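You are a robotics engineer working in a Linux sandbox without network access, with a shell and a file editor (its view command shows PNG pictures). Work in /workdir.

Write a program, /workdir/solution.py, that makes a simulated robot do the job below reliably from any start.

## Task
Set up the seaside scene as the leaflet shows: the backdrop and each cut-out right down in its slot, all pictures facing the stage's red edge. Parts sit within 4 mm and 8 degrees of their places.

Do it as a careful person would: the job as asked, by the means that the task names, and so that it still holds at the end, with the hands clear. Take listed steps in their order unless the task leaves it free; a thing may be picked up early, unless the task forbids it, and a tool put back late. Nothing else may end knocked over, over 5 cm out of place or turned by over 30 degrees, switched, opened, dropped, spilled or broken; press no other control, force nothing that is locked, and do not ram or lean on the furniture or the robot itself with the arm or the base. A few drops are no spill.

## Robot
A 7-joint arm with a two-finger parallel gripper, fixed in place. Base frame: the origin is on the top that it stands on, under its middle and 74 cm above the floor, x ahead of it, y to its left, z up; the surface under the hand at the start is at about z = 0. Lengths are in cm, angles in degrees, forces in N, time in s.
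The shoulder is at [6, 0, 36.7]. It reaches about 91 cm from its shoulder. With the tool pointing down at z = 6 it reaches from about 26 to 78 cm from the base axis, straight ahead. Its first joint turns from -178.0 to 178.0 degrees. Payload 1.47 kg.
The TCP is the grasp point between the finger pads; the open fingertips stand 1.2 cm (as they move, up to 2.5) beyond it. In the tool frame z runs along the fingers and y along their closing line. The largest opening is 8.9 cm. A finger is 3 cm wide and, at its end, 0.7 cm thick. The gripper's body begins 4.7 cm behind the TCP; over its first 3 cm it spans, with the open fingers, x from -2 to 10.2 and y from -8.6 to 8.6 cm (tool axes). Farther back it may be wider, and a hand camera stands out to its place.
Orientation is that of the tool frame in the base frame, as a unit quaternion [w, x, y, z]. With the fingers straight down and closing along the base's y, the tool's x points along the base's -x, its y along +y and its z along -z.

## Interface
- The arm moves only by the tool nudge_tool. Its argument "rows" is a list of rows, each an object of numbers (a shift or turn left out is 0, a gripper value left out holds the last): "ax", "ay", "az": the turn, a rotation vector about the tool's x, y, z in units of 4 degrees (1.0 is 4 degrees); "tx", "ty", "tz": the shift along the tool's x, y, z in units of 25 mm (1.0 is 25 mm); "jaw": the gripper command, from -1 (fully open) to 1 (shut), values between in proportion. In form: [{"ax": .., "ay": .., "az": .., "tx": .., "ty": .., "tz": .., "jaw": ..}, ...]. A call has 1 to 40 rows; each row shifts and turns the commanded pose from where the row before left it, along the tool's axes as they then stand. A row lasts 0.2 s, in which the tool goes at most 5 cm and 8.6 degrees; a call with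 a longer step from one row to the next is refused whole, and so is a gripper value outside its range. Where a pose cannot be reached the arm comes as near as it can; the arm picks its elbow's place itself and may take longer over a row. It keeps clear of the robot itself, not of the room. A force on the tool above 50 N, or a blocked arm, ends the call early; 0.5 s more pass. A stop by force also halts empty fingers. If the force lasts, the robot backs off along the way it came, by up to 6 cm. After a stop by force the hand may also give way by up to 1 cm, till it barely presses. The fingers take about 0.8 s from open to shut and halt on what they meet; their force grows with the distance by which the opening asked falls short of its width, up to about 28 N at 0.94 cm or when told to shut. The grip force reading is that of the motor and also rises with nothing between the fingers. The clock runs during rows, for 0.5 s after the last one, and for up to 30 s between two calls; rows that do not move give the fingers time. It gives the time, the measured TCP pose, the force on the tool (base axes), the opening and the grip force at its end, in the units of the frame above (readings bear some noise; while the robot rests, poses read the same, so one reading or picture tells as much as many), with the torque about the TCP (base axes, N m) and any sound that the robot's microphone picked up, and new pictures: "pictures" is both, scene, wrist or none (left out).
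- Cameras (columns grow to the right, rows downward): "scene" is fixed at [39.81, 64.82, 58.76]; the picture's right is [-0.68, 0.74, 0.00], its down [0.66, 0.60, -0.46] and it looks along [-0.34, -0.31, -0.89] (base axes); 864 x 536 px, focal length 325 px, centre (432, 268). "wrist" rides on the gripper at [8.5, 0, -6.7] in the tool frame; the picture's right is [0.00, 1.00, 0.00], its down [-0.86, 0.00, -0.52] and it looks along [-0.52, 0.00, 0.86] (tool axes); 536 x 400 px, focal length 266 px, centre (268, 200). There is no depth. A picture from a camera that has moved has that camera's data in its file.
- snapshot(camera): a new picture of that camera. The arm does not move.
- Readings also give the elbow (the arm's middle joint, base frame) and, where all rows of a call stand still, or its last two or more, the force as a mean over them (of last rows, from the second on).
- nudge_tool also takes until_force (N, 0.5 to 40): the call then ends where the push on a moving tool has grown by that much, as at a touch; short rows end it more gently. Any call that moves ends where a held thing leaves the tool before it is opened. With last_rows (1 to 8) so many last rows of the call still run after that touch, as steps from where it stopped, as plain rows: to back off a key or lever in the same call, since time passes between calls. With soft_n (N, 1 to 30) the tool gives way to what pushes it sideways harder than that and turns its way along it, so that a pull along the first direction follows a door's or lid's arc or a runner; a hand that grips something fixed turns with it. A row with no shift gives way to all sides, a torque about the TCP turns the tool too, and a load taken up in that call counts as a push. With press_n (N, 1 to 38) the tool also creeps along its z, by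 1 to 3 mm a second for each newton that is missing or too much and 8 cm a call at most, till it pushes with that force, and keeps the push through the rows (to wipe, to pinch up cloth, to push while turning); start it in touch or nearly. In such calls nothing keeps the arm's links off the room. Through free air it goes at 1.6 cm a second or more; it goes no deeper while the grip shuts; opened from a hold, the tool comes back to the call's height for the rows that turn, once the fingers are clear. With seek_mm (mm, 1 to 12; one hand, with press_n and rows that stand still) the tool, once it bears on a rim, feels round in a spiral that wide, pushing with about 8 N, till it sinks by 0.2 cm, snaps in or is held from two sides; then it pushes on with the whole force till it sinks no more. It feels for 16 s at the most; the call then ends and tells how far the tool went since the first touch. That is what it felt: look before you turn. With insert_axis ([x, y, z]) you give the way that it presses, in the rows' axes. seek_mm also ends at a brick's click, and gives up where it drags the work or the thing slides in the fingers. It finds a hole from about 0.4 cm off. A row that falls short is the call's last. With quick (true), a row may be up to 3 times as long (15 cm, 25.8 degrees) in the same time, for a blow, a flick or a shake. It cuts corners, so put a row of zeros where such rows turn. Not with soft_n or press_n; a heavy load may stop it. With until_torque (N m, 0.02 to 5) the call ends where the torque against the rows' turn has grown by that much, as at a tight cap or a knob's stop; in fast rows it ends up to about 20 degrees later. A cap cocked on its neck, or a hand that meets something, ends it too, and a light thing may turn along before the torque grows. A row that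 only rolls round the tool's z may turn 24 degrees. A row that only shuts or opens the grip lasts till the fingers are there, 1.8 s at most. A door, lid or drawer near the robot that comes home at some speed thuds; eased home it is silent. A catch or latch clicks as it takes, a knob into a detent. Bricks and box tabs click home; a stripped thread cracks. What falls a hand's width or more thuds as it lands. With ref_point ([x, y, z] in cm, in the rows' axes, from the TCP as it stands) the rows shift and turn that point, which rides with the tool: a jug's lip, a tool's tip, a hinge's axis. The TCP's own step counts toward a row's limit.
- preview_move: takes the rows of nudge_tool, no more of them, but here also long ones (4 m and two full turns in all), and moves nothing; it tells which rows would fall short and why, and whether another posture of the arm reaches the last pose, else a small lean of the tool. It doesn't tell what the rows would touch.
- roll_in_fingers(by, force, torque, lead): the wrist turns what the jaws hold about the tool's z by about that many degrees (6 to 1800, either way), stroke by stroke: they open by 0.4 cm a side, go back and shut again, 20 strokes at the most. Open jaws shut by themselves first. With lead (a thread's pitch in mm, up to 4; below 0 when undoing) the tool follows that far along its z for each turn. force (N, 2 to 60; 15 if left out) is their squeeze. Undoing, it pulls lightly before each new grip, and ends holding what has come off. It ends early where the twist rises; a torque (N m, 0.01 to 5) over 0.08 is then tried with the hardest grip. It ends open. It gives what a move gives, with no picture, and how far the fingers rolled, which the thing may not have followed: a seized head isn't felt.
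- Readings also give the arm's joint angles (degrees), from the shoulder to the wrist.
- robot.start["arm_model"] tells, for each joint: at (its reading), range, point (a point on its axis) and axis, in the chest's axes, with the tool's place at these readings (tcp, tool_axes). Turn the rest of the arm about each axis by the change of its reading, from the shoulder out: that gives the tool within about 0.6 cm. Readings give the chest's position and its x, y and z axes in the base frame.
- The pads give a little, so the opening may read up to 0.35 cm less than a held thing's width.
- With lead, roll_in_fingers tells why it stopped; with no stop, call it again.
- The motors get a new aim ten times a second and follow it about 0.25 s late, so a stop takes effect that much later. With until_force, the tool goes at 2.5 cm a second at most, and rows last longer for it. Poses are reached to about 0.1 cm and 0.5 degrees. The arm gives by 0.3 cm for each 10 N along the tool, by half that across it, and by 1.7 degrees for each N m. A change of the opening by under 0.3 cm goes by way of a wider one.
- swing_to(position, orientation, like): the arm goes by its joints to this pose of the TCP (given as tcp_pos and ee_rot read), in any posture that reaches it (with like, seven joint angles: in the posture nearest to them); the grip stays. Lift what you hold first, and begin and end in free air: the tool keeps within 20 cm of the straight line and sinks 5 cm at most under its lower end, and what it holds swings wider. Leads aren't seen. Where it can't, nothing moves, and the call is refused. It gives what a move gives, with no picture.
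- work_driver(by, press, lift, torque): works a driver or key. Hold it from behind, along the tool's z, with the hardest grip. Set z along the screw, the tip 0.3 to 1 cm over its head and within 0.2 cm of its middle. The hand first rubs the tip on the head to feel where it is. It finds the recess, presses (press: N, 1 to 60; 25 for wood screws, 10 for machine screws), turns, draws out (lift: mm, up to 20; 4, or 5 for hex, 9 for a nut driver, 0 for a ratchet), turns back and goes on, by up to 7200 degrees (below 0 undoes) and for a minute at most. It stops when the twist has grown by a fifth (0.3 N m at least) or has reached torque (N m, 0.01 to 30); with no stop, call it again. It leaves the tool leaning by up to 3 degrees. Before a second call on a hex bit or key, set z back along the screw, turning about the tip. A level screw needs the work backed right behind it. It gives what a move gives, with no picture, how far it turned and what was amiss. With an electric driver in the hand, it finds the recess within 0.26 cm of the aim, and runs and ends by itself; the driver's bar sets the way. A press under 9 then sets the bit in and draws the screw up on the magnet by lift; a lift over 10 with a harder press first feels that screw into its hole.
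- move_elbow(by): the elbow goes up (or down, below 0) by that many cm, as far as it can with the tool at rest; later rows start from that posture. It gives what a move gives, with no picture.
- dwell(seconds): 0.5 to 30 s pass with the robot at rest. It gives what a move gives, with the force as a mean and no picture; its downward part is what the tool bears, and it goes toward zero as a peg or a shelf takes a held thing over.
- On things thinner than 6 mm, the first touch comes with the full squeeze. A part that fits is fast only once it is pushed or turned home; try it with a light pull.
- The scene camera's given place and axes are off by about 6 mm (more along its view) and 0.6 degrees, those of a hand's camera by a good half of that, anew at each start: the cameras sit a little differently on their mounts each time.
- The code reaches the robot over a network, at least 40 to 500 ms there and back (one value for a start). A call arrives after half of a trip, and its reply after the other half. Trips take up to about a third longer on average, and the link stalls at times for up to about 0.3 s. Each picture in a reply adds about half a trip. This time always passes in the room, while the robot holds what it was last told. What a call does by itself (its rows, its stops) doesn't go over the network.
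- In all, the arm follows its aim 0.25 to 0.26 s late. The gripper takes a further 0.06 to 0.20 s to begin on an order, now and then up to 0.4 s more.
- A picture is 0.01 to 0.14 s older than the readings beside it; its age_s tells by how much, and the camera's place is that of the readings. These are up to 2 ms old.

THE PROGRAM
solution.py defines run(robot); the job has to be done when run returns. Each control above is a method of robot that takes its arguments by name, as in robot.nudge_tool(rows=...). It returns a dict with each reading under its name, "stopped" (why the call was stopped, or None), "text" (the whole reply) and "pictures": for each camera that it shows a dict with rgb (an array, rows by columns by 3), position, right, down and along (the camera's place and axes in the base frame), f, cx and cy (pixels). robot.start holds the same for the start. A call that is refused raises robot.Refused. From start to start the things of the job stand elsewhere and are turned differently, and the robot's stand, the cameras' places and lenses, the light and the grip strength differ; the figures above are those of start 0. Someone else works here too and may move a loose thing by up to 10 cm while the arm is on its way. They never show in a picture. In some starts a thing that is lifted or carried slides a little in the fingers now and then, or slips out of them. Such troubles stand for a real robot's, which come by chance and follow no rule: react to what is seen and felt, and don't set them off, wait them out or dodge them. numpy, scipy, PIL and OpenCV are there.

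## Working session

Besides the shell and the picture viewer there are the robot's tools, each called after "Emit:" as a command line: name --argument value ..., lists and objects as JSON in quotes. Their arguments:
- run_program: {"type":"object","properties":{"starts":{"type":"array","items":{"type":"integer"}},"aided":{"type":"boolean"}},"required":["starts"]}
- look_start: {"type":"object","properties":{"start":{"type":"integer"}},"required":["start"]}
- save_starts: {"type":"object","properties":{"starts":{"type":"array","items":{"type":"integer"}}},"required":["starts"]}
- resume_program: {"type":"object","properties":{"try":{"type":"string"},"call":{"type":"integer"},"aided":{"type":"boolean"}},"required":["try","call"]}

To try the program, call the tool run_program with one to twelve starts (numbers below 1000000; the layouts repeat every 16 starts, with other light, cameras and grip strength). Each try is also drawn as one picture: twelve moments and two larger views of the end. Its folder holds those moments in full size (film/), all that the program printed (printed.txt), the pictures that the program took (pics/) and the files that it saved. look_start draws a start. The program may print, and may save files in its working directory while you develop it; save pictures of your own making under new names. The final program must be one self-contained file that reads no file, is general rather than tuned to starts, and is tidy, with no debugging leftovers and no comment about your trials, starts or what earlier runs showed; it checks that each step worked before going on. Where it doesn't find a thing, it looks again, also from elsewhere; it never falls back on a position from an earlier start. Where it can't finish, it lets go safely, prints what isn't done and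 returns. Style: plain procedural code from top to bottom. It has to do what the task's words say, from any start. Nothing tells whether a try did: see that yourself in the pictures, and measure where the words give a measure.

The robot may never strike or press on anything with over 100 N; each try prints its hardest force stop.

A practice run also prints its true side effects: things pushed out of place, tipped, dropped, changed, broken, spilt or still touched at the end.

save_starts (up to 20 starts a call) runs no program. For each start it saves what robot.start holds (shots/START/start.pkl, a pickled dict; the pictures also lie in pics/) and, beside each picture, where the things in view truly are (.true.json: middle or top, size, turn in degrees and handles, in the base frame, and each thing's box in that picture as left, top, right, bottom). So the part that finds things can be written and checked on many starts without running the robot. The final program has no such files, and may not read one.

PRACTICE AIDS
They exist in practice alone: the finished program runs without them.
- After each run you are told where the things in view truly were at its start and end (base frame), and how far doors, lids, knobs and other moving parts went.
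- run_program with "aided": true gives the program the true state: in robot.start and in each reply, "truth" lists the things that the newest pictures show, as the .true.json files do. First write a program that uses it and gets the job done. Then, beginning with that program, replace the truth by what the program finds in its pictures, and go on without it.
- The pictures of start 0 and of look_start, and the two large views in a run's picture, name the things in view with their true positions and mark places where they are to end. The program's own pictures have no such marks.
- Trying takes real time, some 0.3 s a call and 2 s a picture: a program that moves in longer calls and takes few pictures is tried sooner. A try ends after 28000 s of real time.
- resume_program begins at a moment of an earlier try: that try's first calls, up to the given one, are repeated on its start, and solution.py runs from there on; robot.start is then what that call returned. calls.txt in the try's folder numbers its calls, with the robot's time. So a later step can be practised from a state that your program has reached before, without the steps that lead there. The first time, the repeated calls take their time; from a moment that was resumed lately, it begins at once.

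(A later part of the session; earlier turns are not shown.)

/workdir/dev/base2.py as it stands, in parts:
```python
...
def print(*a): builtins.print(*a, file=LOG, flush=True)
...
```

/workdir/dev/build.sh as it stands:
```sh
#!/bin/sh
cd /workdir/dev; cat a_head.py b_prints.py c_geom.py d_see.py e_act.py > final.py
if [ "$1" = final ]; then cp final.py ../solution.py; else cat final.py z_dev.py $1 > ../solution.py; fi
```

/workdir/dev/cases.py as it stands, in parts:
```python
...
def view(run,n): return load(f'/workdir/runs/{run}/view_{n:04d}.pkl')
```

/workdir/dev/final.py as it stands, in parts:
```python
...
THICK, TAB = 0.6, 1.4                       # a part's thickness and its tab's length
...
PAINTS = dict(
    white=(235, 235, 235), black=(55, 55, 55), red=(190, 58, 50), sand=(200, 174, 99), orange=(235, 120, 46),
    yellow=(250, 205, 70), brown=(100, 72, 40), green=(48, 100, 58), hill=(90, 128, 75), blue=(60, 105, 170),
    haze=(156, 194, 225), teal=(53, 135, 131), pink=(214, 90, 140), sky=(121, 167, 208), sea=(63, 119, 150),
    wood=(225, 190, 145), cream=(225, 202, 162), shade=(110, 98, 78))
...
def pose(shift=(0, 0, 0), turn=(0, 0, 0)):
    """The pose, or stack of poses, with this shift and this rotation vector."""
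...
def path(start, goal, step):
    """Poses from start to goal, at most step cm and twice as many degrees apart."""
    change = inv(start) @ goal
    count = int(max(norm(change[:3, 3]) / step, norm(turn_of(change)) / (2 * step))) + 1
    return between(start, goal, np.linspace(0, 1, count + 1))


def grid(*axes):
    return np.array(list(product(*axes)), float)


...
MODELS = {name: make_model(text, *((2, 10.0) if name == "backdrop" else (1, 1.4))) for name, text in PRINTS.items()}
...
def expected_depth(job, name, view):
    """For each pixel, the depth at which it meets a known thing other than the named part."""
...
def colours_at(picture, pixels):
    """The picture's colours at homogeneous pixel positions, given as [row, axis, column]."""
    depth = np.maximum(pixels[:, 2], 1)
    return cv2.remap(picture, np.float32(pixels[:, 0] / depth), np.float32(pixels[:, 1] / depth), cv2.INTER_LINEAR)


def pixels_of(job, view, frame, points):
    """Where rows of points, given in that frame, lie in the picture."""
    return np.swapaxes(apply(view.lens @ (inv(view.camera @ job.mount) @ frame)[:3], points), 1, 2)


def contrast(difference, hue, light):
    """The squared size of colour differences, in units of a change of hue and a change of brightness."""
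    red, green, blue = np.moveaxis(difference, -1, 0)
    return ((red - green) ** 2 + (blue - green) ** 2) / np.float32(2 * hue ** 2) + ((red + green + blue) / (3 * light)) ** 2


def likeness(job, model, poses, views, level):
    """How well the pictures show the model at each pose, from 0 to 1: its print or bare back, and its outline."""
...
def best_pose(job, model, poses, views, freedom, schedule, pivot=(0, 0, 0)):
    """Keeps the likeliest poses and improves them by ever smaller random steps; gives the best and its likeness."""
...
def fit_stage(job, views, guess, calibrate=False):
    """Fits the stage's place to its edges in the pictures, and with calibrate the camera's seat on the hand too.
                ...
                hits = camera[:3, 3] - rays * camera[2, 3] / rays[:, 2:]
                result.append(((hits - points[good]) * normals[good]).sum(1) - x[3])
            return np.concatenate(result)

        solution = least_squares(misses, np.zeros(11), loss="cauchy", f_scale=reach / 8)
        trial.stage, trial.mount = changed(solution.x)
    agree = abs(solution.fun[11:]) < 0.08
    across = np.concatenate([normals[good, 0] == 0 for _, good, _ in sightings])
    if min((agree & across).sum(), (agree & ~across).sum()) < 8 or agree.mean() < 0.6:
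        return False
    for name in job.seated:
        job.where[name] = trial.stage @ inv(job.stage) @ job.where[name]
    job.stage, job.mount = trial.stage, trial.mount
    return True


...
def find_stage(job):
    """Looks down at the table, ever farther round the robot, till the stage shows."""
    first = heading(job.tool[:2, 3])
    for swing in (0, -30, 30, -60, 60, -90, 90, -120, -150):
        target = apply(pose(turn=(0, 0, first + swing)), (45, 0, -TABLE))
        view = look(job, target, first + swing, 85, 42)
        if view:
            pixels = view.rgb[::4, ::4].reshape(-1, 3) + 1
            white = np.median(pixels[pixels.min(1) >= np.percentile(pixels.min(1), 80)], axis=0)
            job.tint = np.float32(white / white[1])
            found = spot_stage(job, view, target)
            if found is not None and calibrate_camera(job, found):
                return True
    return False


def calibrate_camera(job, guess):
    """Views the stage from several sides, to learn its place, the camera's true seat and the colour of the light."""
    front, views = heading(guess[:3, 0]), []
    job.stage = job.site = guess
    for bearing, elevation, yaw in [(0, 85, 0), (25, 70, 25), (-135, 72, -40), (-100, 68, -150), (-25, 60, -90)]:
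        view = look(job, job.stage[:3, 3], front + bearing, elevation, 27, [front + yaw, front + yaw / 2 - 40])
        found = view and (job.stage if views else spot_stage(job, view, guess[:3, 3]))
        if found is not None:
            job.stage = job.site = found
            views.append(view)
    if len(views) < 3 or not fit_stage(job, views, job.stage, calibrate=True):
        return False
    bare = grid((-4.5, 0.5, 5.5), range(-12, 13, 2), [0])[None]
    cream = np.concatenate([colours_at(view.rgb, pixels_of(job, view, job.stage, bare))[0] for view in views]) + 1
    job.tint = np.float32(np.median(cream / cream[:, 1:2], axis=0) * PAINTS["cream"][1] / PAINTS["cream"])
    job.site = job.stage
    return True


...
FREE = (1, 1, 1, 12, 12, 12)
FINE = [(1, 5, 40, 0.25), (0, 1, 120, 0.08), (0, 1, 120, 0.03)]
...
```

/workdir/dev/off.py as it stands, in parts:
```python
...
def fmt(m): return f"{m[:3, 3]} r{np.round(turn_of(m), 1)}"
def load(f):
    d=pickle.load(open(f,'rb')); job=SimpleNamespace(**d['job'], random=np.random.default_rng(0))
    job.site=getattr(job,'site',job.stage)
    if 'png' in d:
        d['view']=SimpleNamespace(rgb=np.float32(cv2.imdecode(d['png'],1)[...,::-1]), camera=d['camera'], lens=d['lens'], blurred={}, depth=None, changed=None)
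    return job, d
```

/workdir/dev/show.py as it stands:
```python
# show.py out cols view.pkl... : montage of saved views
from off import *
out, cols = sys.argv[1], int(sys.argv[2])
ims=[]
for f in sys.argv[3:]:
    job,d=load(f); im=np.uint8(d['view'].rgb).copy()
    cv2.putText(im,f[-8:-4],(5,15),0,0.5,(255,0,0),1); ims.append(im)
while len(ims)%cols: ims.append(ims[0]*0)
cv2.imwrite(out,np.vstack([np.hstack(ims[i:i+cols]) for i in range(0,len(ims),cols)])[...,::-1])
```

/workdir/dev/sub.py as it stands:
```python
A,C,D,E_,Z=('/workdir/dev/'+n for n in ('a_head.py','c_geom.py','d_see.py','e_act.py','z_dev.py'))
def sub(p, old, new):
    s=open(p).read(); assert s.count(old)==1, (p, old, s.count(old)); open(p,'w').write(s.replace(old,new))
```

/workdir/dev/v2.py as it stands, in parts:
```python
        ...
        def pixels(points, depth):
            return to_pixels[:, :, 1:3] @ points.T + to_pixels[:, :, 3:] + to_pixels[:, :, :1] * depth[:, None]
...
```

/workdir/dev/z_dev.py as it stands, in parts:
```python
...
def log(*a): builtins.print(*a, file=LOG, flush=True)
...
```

View /tmp/a.png

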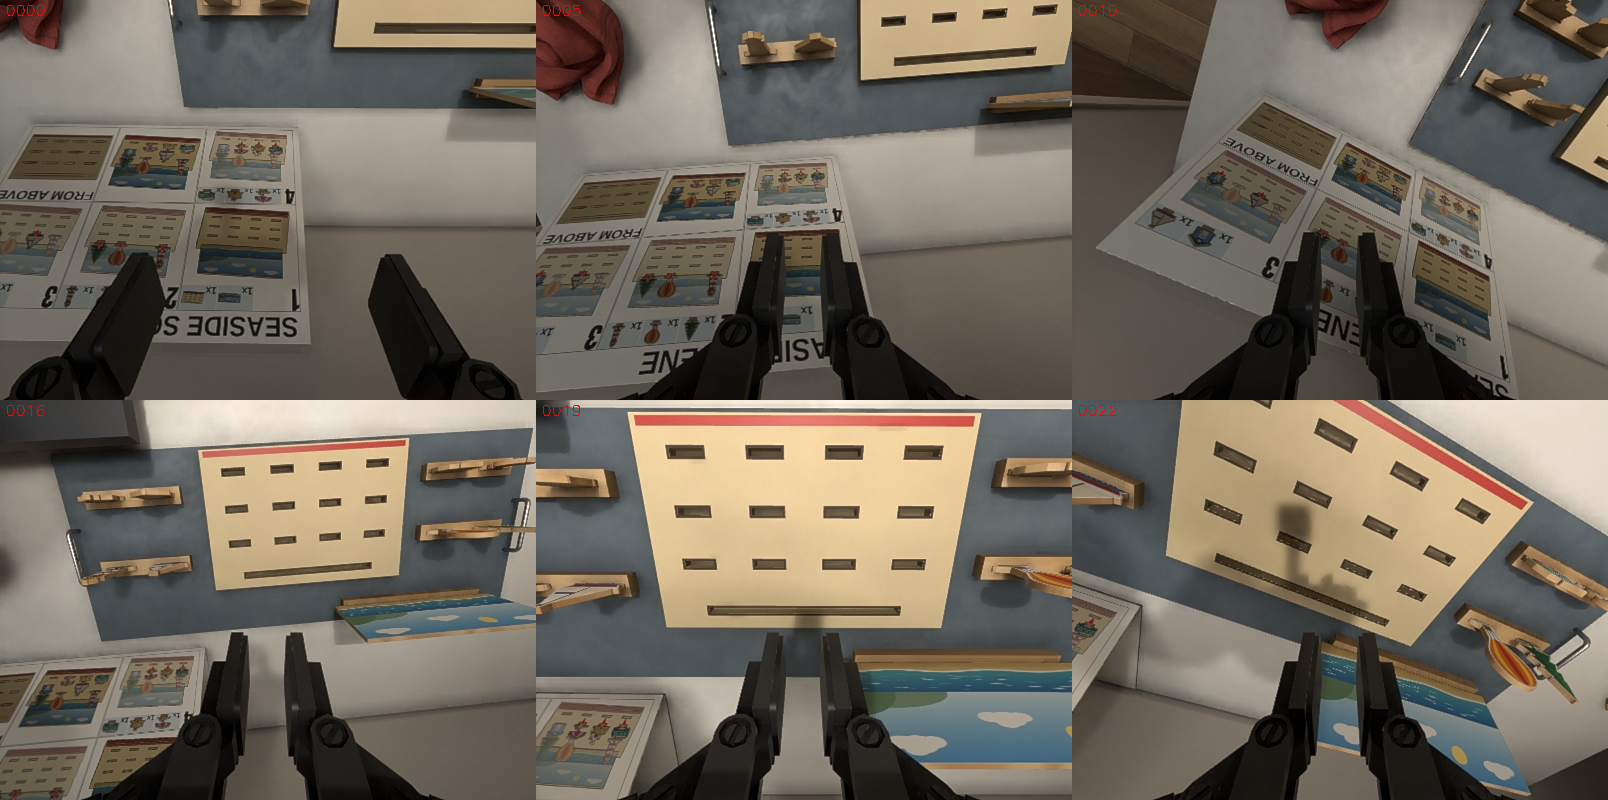

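```bash
cd /workdir; cat > /tmp/t.py <<'E'
from off import *
R='runs/023_start4/view_%04d.pkl'
vs=[load(R%n)[1]['view'] for n in (19,22,25,28,31)]
job,_=load(R%31); print('tint',job.tint, fmt(job.stage)); print('later tint',load(R%34)[0].tint)
_ls=F.least_squares
def ls(f,x,**k):
    r=_ls(f,x,**k); print(len(r.fun)-11,r.x,(abs(r.fun[11:])<0.08).mean()); return r
F.least_squares=ls
print(fit_stage(job,vs,job.stage,True),fmt(job.stage),fmt(job.mount))
bare = grid((-4.5, 0.5, 5.5), range(-12, 13, 2), [0])[None]
job,_=load(R%31)
for v in vs: print(np.median(colours_at(v.rgb,pixels_of(job,v,job.stage,bare))[0],axis=0))
E
dev/py /tmp/t.py; grep -h 'fit_stage True.*r\[.*r\[' runs/0{14,15,16,17,18,19,20,21,22,23}*/log.txt | sed 's/  */ /g' | cut -c1-130
```

```text
tint [1.13 1.   0.79] [24.03 42.98  3.3 ] r[-0.   0.  -0.2]
later tint [1.03 1.   0.95]
16 [ 0.48 -0.63  0.   -0.   -0.2   0.28  0.01  1.26 -0.54 -0.16 -0.28] 1.0
35 [ 0.17 -0.15 -0.22 -0.01 -0.48 -0.06 -0.01  0.34  0.19  0.    0.31] 0.9142857142857143
40 [ 0.26 -0.76  0.74  0.    1.33  0.6   1.44 -0.49  0.39  0.41 -0.54] 0.95
55 [ 0.26  0.12 -0.41 -0.   -0.08  0.26 -0.19  0.06 -0.06 -0.19  0.39] 0.7818181818181819
True [25.2  41.56  3.88] r[-0.   0.  -0.1] [1.08 1.25 1.16] r[-0.   0.1 -0.1]
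[226.08 197.94 151.33]
[189.48 165.53 124.46]
[213.   186.94 142.47]
[204.05 177.85 134.85]
[166.28 144.25 106.46]
[17 t22 0s] fit_stage True [24. 42.99 3.28] r[0. 0. 0.2] [-0.09 -0.01 -1.1 ] r[ 0. 0.1 -0.3] | true [24.0, 43.0, 2.2] yaw -
[17 t23 0s] fit_stage True [24.04 27.96 3.33] r[-0. -0. -0.1] [ 0.17 -0.27 0.14] r[ 0.2 -0.1 0.1] | true [24.0, 28.0, 2.2] yaw -
[20 t30 0s] fit_stage True [23.95 42.96 3.34] r[0. 0. 0.1] [-0.39 0.02 0.12] r[ 0.1 -0.3 -0.3] | true [24.0, 43.0, 2.2] yaw -
[23 t29 0s] fit_stage True [23.95 43.02 3.37] r[ 0. 0. -0.3] [-0.06 0.26 0.62] r[-0. -0.2 0.4] | true [24.0, 43.0, 2.2] yaw -
[20 t25 0s] fit_stage True [24.02 27.96 3.31] r[-0. 0. 0.] [ 0.1 -0.33 0.14] r[ 0.1 -0. 0. ] | true [24.0, 28.0, 2.2] yaw -
[20 t23 0s] fit_stage True [29.03 38.01 3.41] r[-0. -0. 0.1] [ 0.37 0.29 -0.2 ] r[ 0. -0.5 0.3] | true [29.0, 38.0, 2.2] yaw -
[20 t30 0s] fit_stage True [23.96 42.97 3.36] r[ 0. 0. -0.3] [-0.32 0.04 0.1 ] r[ 0.1 -0.4 0.1] | true [24.0, 43.0, 2.2] yaw -
[23 t27 0s] fit_stage True [23.9 43.06 3.35] r[ 0. 0. -0.1] [-0.42 -0.22 -0.2 ] r[-0.1 0.2 0.4] | true [24.0, 43.0, 2.2] yaw -
[26 t35 0s] fit_stage True [23.97 28.02 3.39] r[-0. 0. 0.2] [-0.18 -0.23 -0.23] r[ 0. 0.4 -0.2] | true [24.0, 28.0, 2.2] yaw -
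[20 t26 0s] fit_stage True [28.95 37.97 3.33] r[ 0. 0. -0.3] [0.1 0.01 0.35] r[0.1 0.1 0.2] | true [29.0, 38.0, 2.2] yaw -
[23 t26 0s] fit_stage True [23.9 43.05 3.33] r[-0. -0. 0.] [-0.43 -0.2 -0.19] r[-0. 0.3 0.2] | true [24.0, 43.0, 2.2] yaw -
[20 t24 0s] fit_stage True [24.02 27.97 3.33] r[ 0. 0. -0.] [ 0.12 -0.32 0.13] r[ 0.1 -0. 0.1] | true [24.0, 28.0, 2.2] yaw -
[20 t24 0s] fit_stage True [23.99 42.99 3.3 ] r[-0. 0. -0.1] [-0.04 0.01 -1.08] r[ 0. -0. -0.] | true [24.0, 43.0, 2.2] yaw -
[20 t23 0s] fit_stage True [29.06 38.03 3.42] r[-0. 0. -0.1] [ 0.37 0.28 -0.19] r[-0. -0.5 0.4] | true [29.0, 38.0, 2.2] yaw -
[23 t31 0s] fit_stage True [23.94 43.01 3.4 ] r[-0. 0. -0.4] [-0.09 0.26 0.59] r[-0. -0.2 0.5] | true [24.0, 43.0, 2.2] yaw -
[20 t23 0s] fit_stage True [24.06 28.1 3.36] r[ 0. 0. -0.1] [0.25 0.05 0.21] r[ 0.3 0.2 -0. ] 
[20 t25 0s] fit_stage True [29.01 38.03 3.26] r[-0. 0. 0.2] [ 0.2 -0.11 0.61] r[-0. -0. -0.5] 
[23 t29 0s] fit_stage True [23.94 43.01 3.4 ] r[ 0. 0. -0.3] [-0.08 0.26 0.6 ] r[-0. -0.2 0.5] | true [24.0, 43.0, 2.2] yaw -
[20 t24 0s] fit_stage True [24.03 27.95 3.33] r[ 0. 0. -0.] [ 0.09 -0.34 0.14] r[ 0.1 -0. 0. ] | true [24.0, 28.0, 2.2] yaw -
[31 t47 0s] fit_stage True [25.2 41.56 3.88] r[-0. 0. -0.1] [1.08 1.25 1.16] r[-0. 0.1 -0.1] | true [24.0, 43.0, 2.2] yaw -
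[20 t22 0s] fit_stage True [29.07 38. 3.39] r[-0. -0. -0.1] [ 0.39 0.26 -0.17] r[-0.1 -0.6 0.5] | true [29.0, 38.0, 2.2] yaw -
```

```bash
cd /workdir; cat > /tmp/t.py <<'E'
from off import *
import re,os
_ls=F.least_squares; LAST=[0]
def ls(f,x,**k):
    r=_ls(f,x,**k); LAST[0]=(len(r.fun)-11,int((abs(r.fun[11:])<0.08).sum())); return r
F.least_squares=ls
for run in sorted(glob.glob('runs/01[4-9]_*')+glob.glob('runs/02*')):
    fs=sorted(glob.glob(run+'/view_*.pkl'))
    if len(fs)<12: continue
    try: job,d=load(fs[-1])
    except Exception as e: continue
    out=[]
    if run[5:8] in ('018','022'):
        for l in open(run+'/log.txt'):
            m=re.match(r'\[(\d+) .*fit_stage',l)
            if m and os.path.exists(f:=f'{run}/view_{int(m.group(1)):04d}.pkl'):
                j,e=load(f); ok=fit_stage(j,[e['view']],j.stage); out.append(f"{LAST[0][1]}/{LAST[0][0]}{'' if ok else 'F'}")
    rgb=load(fs[1])[1]['view'].rgb[::4,::4].reshape(-1,3)+1
    print(run[5:],job.tint,np.median(rgb/rgb[:,1:2],axis=0),' '.join(out))
E
dev/py /tmp/t.py
```

```text
017_start1 [1.03 1.   0.95] [1.05 1.   0.93] 
017_start12 [0.92 1.   1.07] [0.94 1.   1.05] 
017_start19 [1.   1.   0.94] [1.02 1.   0.93] 
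017_start7 [0.99 1.   0.96] [1.   1.   0.95] 
018_start12 [0.92 1.   1.07] [0.94 1.   1.05] 150/153 181/181 115/117 100/108 150/150 89/90 90/94 143/144 94/96 94/96 100/114 138/138 94/98 100/109 132/135 51/59 102/110 124/127 85/102 90/107 110/128 118/121 78/87 109/122 112/117 51/62 96/110 108/113 58/68 90/108
018_start3 [0.95 1.   0.97] [0.96 1.   0.96] 94/150 178/181 130/132 95/106 149/150 68/68 113/116 143/144 81/82 97/103 135/137 36/41 67/67 80/94 132/136 45/46 118/125 125/128 81/98 107/120 121/123 54/62 96/111 114/119 51/61 96/108 107/115 61/74 81/102
019_start0 [1.04 1.   0.95] [1.06 1.   0.92] 
019_start5 [0.96 1.   0.98] [0.97 1.   0.96] 
020_start5 [0.96 1.   0.98] [1.   1.   0.91] 
021_start2 [1.04 1.   0.91] [1.06 1.   0.9 ] 
022_start35 [1.01 1.   0.93] [1.03 1.   0.92] 142/147 179/181 118/118 97/98 150/150 71/73 111/111 143/143 94/94 97/99 136/136 72/72 57/62 128/132 26/28 120/131 122/123 88/97 109/121 120/120 117/119 118/121 76/89 102/116 112/116 51/64 95/106 108/113 58/73 85/100
022_start37 [1.05 1.   0.9 ] [1.07 1.   0.9 ] 61/144F 181/181 125/132 92/98 150/150 85/85 114/119 143/144 93/94 96/108 139/140 94/102 92/107 133/135 53/58 117/126 126/133 86/103 107/120 126/130 75/85 106/116 116/121 52/60 99/115 109/116 66/84 87/103
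023_start2 [1.05 1.   0.91] [1.06 1.   0.9 ] 
023_start3 [0.95 1.   0.97] [0.96 1.   0.96] 
023_start4 [1.03 1.   0.95] [1.05 1.   0.91] 
023_start5 [0.96 1.   0.98] [0.97 1.   0.96] 
```

```bash
cd /workdir; cat > /tmp/ed.py <<'E'
from sub import *
sub(D, '''            pixels = view.rgb[::4, ::4].reshape(-1, 3) + 1
            white = np.median(pixels[pixels.min(1) >= np.percentile(pixels.min(1), 80)], axis=0)
            job.tint = np.float32(white / white[1])
''', '''            job.tint = hue_of(view.rgb)
''')
sub(D, '''    if len(views) < 3 or not fit_stage(job, views, job.stage, calibrate=True):
        return False
    bare = grid((-4.5, 0.5, 5.5), range(-12, 13, 2), [0])[None]
    cream = np.concatenate([colours_at(view.rgb, pixels_of(job, view, job.stage, bare))[0] for view in views]) + 1
    job.tint = np.float32(np.median(cream / cream[:, 1:2], axis=0) * PAINTS["cream"][1] / PAINTS["cream"])
    job.site = job.stage
    return True
''', '''    if len(views) < 3:
        return False
    bare = grid((-4.5, 0.5, 5.5), range(-12, 13, 2), [0])[None]
    job.tint = hue_of([colours_at(view.rgb, pixels_of(job, view, job.stage, bare)) for view in views]) / hue_of(PAINTS["cream"])
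    fitted = fit_stage(job, views, job.stage, calibrate=True)
    job.site = job.stage
    return fitted
''')
sub(D, '''def contrast(difference''', '''def hue_of(colours):
    """The median of these colours, scaled to a green of 1."""
    colours = np.float32(colours).reshape(-1, 3) + 1
    return np.median(colours / colours[:, 1:2], axis=0)


def contrast(difference''')
sub(D, '.sum()) < 8 or agree.mean() < 0.6', '.sum()) < (50 if calibrate else 8) or agree.mean() < 0.6')
E
dev/py /tmp/ed.py; dev/build.sh; grep -v preview runs/023_start5/log.txt | sed -n '/DROP/,$p' | sed 's/  */ /g; s/ | true.*//' | cut -c1-120 | head -48; ls runs/023_start5/view_* | sed 's/.*view_//' | tr '\n' ' '
```

```text
DROP backdrop move at [ 8.1 0.61 15.75] gap 0.0
[56 t71 6s] let_go 0.6
[56 t71 28s] bring backdrop [37.26 38.43 21.93]
[59 t75 4s] look [44.1 55.89 9.29] b-0 e40 d28 tcp [32.01 51.02 24.14]
[62 t78 3s] look [44.1 55.89 9.29] b30 e58 d28 tcp [40.81 47.98 27.15]
[62 t78 0s] best_pose backdrop [42.56 58.04 2.79] r[-0. -0. -0.1] 0.027
[62 t78 0s] best_pose backdrop [43.87 57.32 2.81] r[ -7.4 -5.9 -11.5] 0.056
[62 t78 9s] locate backdrop False [44.1 55.89 8.59] [14.97 17.93 -0.6 ] r[ 0. -0. 0.]
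[65 t83 0s] fit_stage True [29.1 38.01 3.39] r[-0. -0. -0.1]
[65 t83 5s] survey True
[69 t87 4s] look [37.11 40.99 2.39] b-90 e72 d30 tcp [42.35 44.13 23.3 ]
[72 t91 4s] look [37.11 40.99 2.39] b90 e68 d30 tcp [42.63 30.53 20.65]
[75 t94 4s] look [37.11 40.99 2.39] b180 e80 d30 tcp [46.07 37.9 21.93]
[75 t94 14s] best_pose backdrop [39.16 41.11 7.31] r[-33.7 -9.6 -7.4] 0.111
[79 t112 11s] look [38.38 44.76 12.63] b-4 e40 d28 tcp [27.54 42.67 29.04]
[82 t115 3s] look [38.38 44.76 12.63] b26 e58 d28 tcp [34.68 39.98 31.47]
[82 t115 1s] best_pose backdrop [39.16 41.08 7.33] r[-33.7 -9.6 -7.4] 0.066
[82 t115 1s] best_pose backdrop [39.43 41.03 6.97] r[-31.9 -12.6 -8.4] 0.070
[82 t115 18s] locate backdrop False [38.46 44.37 12.06] [10.05 3.12 3.92] r[-33.7 -9.7 -7.3]
[85 t120 4s] look [37.26 38.43 3.39] b-0 e52 d33.1 tcp [27.3 38.48 26.06]
[88 t123 4s] look [37.26 38.43 3.39] b-90 e72 d33.1 tcp [42.55 42.74 27.34]
[91 t127 4s] look [37.26 38.43 3.39] b90 e68 d33.1 tcp [42.68 26.78 24.57]
[91 t127 10s] best_pose backdrop [41.39 51.01 0.08] r[ -5.1 -53.7 1. ] 0.111
[94 t140 10s] look [36.15 51.46 3.9 ] b-0 e65 d28 tcp [33.07 48.55 23.2 ]
[98 t144 4s] look [36.15 51.46 3.9 ] b-100 e65 d28 tcp [39.41 54.06 23.2 ]
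[98 t144 0s] best_pose backdrop [41.38 50.97 0.07] r[ -5.1 -53.7 1. ] 0.087
[98 t144 1s] best_pose backdrop [40.94 50.43 0.19] r[ -6. -48.6 0.9] 0.095
[98 t144 17s] locate backdrop False [36.71 51.41 3.49] [12.25 13.03 -3.31] r[ -5. -53.7 1.1]
[101 t149 4s] look [38.13 50.99 2.39] b-90 e72 d30 tcp [38.15 51.4 24.26]
[104 t152 3s] look [38.13 50.99 2.39] b90 e68 d30 tcp [37.99 37.33 19.4 ]
[107 t156 3s] look [38.13 50.99 2.39] b180 e80 d30 tcp [41.38 44.82 22.84]
[107 t156 11s] best_pose backdrop [41.26 48.99 0.8 ] r[ 4.1 -55. -5.3] 0.070
[110 t170 11s] look [39.16 60.99 2.39] b-90 e72 d30 tcp [39.28 61.57 24.08]
[113 t174 4s] look [39.16 60.99 2.39] b90 e68 d30 tcp [39.19 47.58 19.24]
[116 t178 4s] look [39.16 60.99 2.39] b-45 e55 d30 tcp [32.1 64.31 22.55]
[116 t178 10s] best_pose backdrop [41.49 51.86 6.44] r[-22.5 -58.6 9.6] 0.061
[119 t190 9s] look [37.29 52.43 3.39] b-0 e52 d32 tcp [26.17 47.2 23.71]
[122 t194 3s] look [37.29 52.43 3.39] b-90 e72 d32 tcp [37.41 53.47 26.85]
[125 t198 3s] look [37.29 52.43 3.39] b90 e68 d32 tcp [37.42 38.18 22.13]
[125 t198 10s] best_pose backdrop [40.45 51.15 0.22] r[ 5.2 -44.1 -7.4] 0.123
[125 t198 0s] look [35.91 50.93 4.87] b168 e40 d28 NONE
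[125 t198 0s] look [35.91 50.93 4.87] b168 e40 d36 NONE
[128 t212 11s] look [35.91 50.93 4.87] b198 e58 d28 tcp [44.14 48.1 22.85]
[131 t215 4s] look [35.91 50.93 4.87] b138 e58 d28 tcp [38.96 39.88 21.17]
[131 t215 0s] best_pose backdrop [40.44 51.18 0.21] r[ 5.2 -44.1 -7.4] 0.099
[131 t215 1s] best_pose backdrop [40.19 51.45 -0.41] r[ 7.7 -43.2 -9.5] 0.103
[131 t215 17s] locate backdrop False [36.39 50.95 4.37] [11.31 13.17 -3.17] r[ 5.3 -44.1 -7.3]
[135 t223 8s] look [37.22 24.43 3.39] b-0 e52 d32 tcp [19.08 21.09 18.08]
0000.pkl 0005.pkl 0008.pkl 0011.pkl 0014.pkl 0017.pkl 0020.pkl 0023.pkl 0026.pkl 0029.pkl 0032.pkl 0035.pkl 0059.pkl 0062.pkl 0065.pkl 0069.pkl 0072.pkl 0075.pkl 0079.pkl 0082.pkl 0085.pkl 0088.pkl 0091.pkl 0094.pkl 0098.pkl 0101.pkl 0104.pkl 0107.pkl 0110.pkl 0113.pkl 0116.pkl 0119.pkl 0122.pkl 0125.pkl 0128.pkl 0131.pkl 0135.pkl 0138.pkl 0141.pkl 0152.pkl 0157.pkl 0160.pkl 0163.pkl 0166.pkl 0169.pkl 0172.pkl 0183.pkl 0194.pkl 0197.pkl 0200.pkl 0203.pkl 0206.pkl 0209.pkl 0212.pkl 0215.pkl 0218.pkl 0223.pkl 
```

```bash
cd /workdir; R=runs/023_start5; dev/py dev/show.py /tmp/a.png 3 $R/view_0065.pkl $R/view_0085.pkl $R/view_0088.pkl $R/view_0091.pkl $R/view_0128.pkl $R/view_0131.pkl
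```

```text
(no output)
```

View /tmp/a.png

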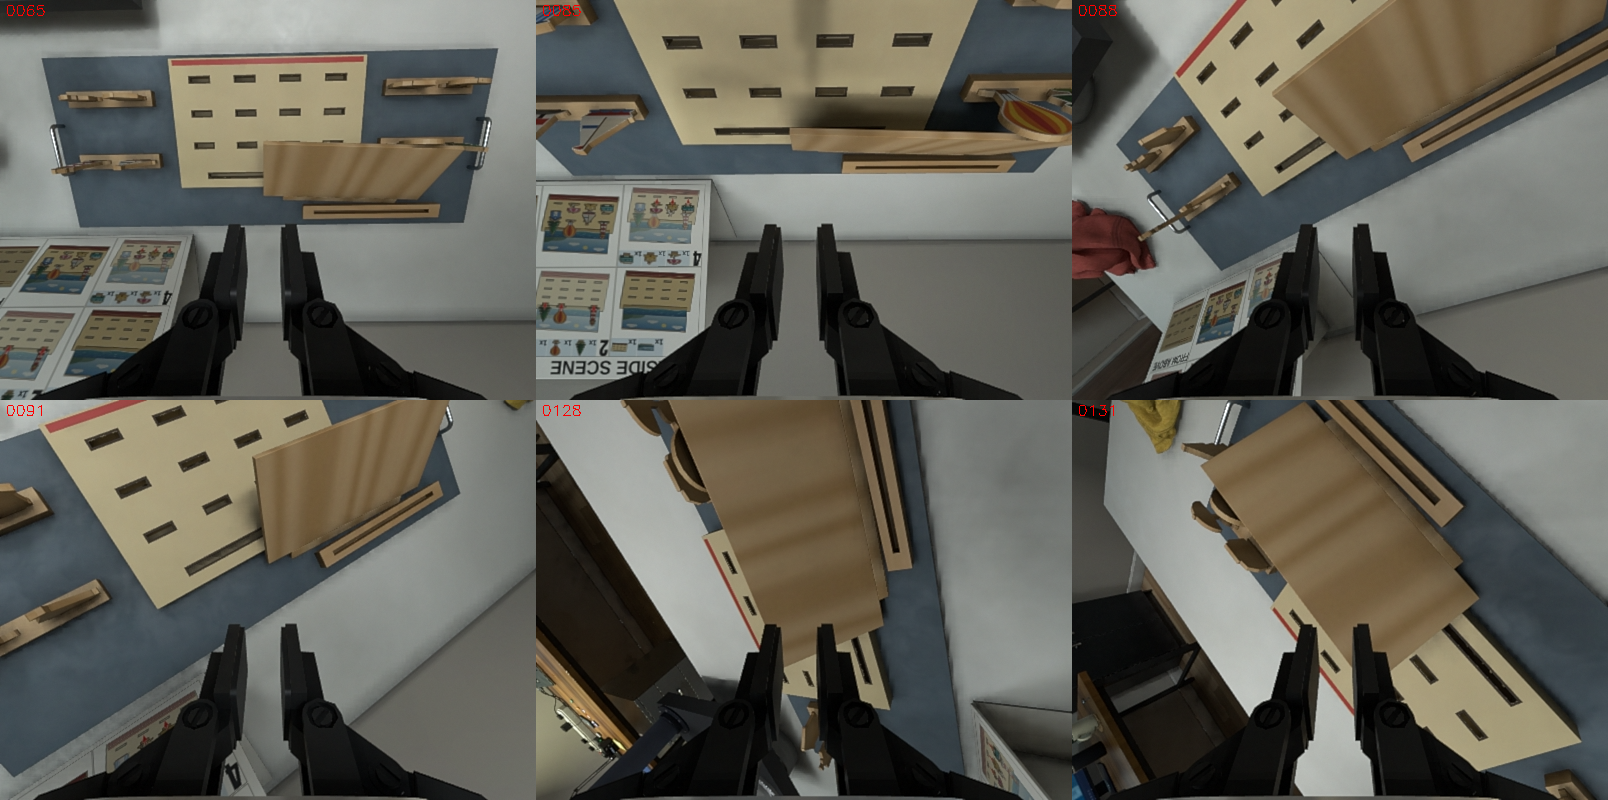

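```bash
cd /workdir; cat > /tmp/t.py <<'E'
from off import *
R='runs/023_start5/view_%04d.pkl'
name='backdrop'; model=MODELS[name]
job,d=load(R%65); job.where.pop(name,None)
T=pose((37,50.7,6.1),(0,0,-2))@pose(turn=(0,-47,0))@pose((0,0,-(model.height-TAB)/2))
V={n:load(R%n)[1]['view'] for n in (35,65,69,72,75,85,88,91,94,98,101,104,107,119,122,125,128,131)}
for n,v in V.items(): v.depth=expected_depth(job,name,v)
T,s=best_pose(job,model,T,[V[65],V[91],V[131]],FREE,FINE,model.middle); print(fmt(T),s)
for n,v in V.items(): print(n,[round(float(likeness(job,model,T[None],[v],l)[0]),3) for l in (0,1,2)])
v=V[131]; px=pixels_of(job,v,T,[model.face+(0.3,0,0)]); c=colours_at(v.rgb,px)[0]/job.tint; print(np.median(c,0), c.std(0), np.median(c,0)/np.median(c,0)[1]*190)
v=V[91]; px=pixels_of(job,v,T,[model.face+(0.3,0,0)]); c=colours_at(v.rgb,px)[0]/job.tint; print(np.median(c,0), c.std(0), np.median(c,0)/np.median(c,0)[1]*190)
E
dev/py /tmp/t.py
```

```text
[41.47 50.38  2.71] r[ -2.9 -48.   -1.4] 0.16653110096718923
35 [0.009, 0.015, 0.018]
65 [0.172, 0.223, 0.326]
69 [0.009, 0.041, 0.105]
72 [0.064, 0.102, 0.176]
75 [0.018, 0.041, 0.105]
85 [0.0, 0.0, 0.0]
88 [0.015, 0.045, 0.105]
91 [0.115, 0.138, 0.195]
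94 [0.057, 0.137, 0.206]
98 [0.042, 0.121, 0.178]
101 [0.028, 0.056, 0.119]
104 [0.047, 0.092, 0.152]
107 [0.025, 0.065, 0.139]
119 [0.001, 0.003, 0.006]
122 [0.074, 0.123, 0.2]
125 [0.091, 0.172, 0.195]
128 [0.025, 0.082, 0.168]
131 [0.136, 0.18, 0.26]
[121.32  96.31  69.12] [18.15 15.15 12.17] [239.33 190.   136.37]
[122.97  98.02  70.75] [19.18 15.82 12.54] [238.37 190.   137.14]
```

```bash
cd /workdir; cat > /tmp/t.py <<'E'
from off import *
for run in sorted(glob.glob('runs/01[7-9]_*')+glob.glob('runs/02*')):
    fs=sorted(glob.glob(run+'/view_*.pkl'))
    if 'start4' in run: continue
    J=next((j for j in (load(f)[0] for f in fs[:16]) if len(j.racks)==9),None)
    if J is None: continue
    res={}; rack=[]
    for f in fs[1:9]:
        v=load(f)[1]['view']; v.depth=None
        for name,w in J.racks.items():
            eye=(inv(w)@v.camera)[:3,3]-MODELS[name].middle
            px=pixels_of(J,v,w,[MODELS[name].face+(0.3,0,0)]); u=px[0,:2]/px[0,2]
            ok=(u[0]>3)&(u[0]<533)&(u[1]>3)&(u[1]<230)
            if eye[0]/norm(eye)>0.3 and ok.mean()>0.9:
                c=np.median(colours_at(v.rgb,px)[0][ok]/J.tint,0); res.setdefault(name=='backdrop',[]).append([*(c/c[1]*190)[[0,2]],c[1]])
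            px=pixels_of(J,v,w,[[(0,MODELS[name].tab+1.6,0),(0,-MODELS[name].tab-1.6,0)]]); c=colours_at(v.rgb,px)[0]/J.tint
            rack+=[[*(k/k[1]*190)[[0,2]],k[1]] for k in c if k[1]>60]
    print(run[5:],{k:(len(x),np.round(np.median(x,0)),np.round(np.std(x,0))) for k,x in res.items()},'rack',np.round(np.median(rack,0)))
E
dev/py /tmp/t.py | sed 's/array//g'
```

```text
017_start1 {} rack [229. 147.  85.]
017_start12 {} rack [230. 146.  83.]
017_start19 {} rack [230. 149.  80.]
017_start7 {} rack [232. 145.  82.]
018_start12 {} rack [230. 147.  81.]
018_start3 {} rack [230. 147.  77.]
019_start0 {} rack [231. 145. 107.]
019_start5 {} rack [230. 146.  90.]
020_start5 {False: (3, ([241., 128.,  46.], dtype=float32), ([24., 12., 35.], dtype=float32))} rack [228. 149. 100.]
021_start2 {} rack [233. 145.  90.]
022_start35 {} rack [231. 147.  76.]
022_start37 {} rack [232. 143.  89.]
023_start2 {} rack [233. 144.  89.]
023_start3 {} rack [229. 146.  81.]
023_start5 {} rack [229. 146.  86.]
```

```bash
cd /workdir; cat > /tmp/t.py <<'E'
from off import *
for f in sorted(glob.glob('runs/01[7-9]_*/plan_*.pkl')+glob.glob('runs/02*/plan_*.pkl')):
    J,d=load(f); name=d['name']; w=J.where[name]
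    if w[2,0]<0.2: continue
    run=f.rsplit('/',1)[0]; n=int(f[-8:-4]); fs=[g for g in sorted(glob.glob(run+'/view_*.pkl')) if int(g[-8:-4])<=n][-3:]
    out=[]
    for g in fs:
        v=load(g)[1]['view']; px=pixels_of(J,v,w,[MODELS[name].face+(0.3,0,0)]); c=colours_at(v.rgb,px)[0]/J.tint
        m=np.median(c,0); out.append(f"{np.round(m/m[1]*190)[[0,2]]} g{m[1]:.0f} sd{c[:,1].std()/m[1]:.2f} s{likeness(J,MODELS[name],w[None],[v],0)[0]:.2f}")
    print(f[5:-4],name,round(w[2,0],2),*out)
E
dev/py /tmp/t.py | cut -c1-170
```

```text
017_start1/plan_0417 sandcastle 0.86 [215. 157.] g159 sd0.25 s0.00 [212. 153.] g155 sd0.24 s0.07 [216. 152.] g112 sd0.26 s0.03
017_start1/plan_0444 sandcastle 0.95 [216. 152.] g113 sd0.23 s0.06 [212. 154.] g157 sd0.22 s0.07 [221. 153.] g106 sd0.26 s0.05
017_start1/plan_0493 sandcastle 0.99 [223. 153.] g105 sd0.25 s0.06 [212. 154.] g152 sd0.22 s0.09 [227. 153.] g108 sd0.26 s0.06
017_start12/plan_0405 sailing boat 0.74 [195. 184.] g143 sd0.26 s0.00 [213. 152.] g146 sd0.26 s0.07 [215. 152.] g99 sd0.36 s0.06
017_start12/plan_0474 sandcastle 0.75 [215. 151.] g108 sd0.29 s0.06 [215. 151.] g120 sd0.24 s0.09 [213. 152.] g134 sd0.27 s0.05
017_start19/plan_0492 sandcastle 0.6 [225. 165.] g135 sd0.31 s0.01 [214. 150.] g125 sd0.24 s0.08 [213. 150.] g137 sd0.22 s0.11
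017_start7/plan_0297 sandcastle 0.65 [214. 152.] g125 sd0.21 s0.08 [214. 151.] g116 sd0.20 s0.11 [215. 153.] g121 sd0.24 s0.08
019_start5/plan_1372 sailing boat 0.21 [nan nan] g0 sdnan s0.00 [nan nan] g0 sdnan s0.00 [213. 153.] g160 sd0.05 s0.20
021_start2/plan_0093 pine tree 1.0 [235. 144.] g99 sd0.08 s0.25 [234. 143.] g124 sd0.05 s0.24 [228. 151.] g138 sd0.05 s0.16
021_start2/plan_0125 pine tree 1.0 [235. 139.] g71 sd0.13 s0.20 [235. 143.] g122 sd0.06 s0.25 [228. 151.] g136 sd0.05 s0.17
021_start2/plan_0162 pine tree 1.0 [236. 144.] g94 sd0.07 s0.28 [233. 144.] g130 sd0.06 s0.29 [228. 152.] g139 sd0.05 s0.23
021_start2/plan_0405 camper van 0.98 [235. 141.] g68 sd0.09 s0.27 [236. 140.] g109 sd0.07 s0.30 [235. 142.] g105 sd0.06 s0.22
021_start2/plan_0439 camper van 0.98 [232. 148.] g117 sd0.05 s0.35 [236. 138.] g73 sd0.08 s0.28 [234. 143.] g107 sd0.06 s0.20
021_start2/plan_0476 camper van 1.0 [236. 139.] g73 sd0.10 s0.22 [235. 142.] g128 sd0.06 s0.30 [230. 148.] g128 sd0.06 s0.25
023_start2/plan_0088 backdrop 0.76 [241. 135.] g83 sd0.13 s0.16 [244. 132.] g107 sd0.31 s0.04 [240. 137.] g121 sd0.08 s0.18/tmp/t.py:9: RuntimeWarning: invalid value encountered in divide
  m=np.median(c,0); out.append(f"{np.round(m/m[1]*190)[[0,2]]} g{m[1]:.0f} sd{c[:,1].std()/m[1]:.2f} s{likeness(J,MODELS[name],w[None],[v],0)[0]:.2f}")
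/tmp/t.py:9: RuntimeWarning: invalid value encountered in scalar divide
  m=np.median(c,0); out.append(f"{np.round(m/m[1]*190)[[0,2]]} g{m[1]:.0f} sd{c[:,1].std()/m[1]:.2f} s{likeness(J,MODELS[name],w[None],[v],0)[0]:.2f}")
```

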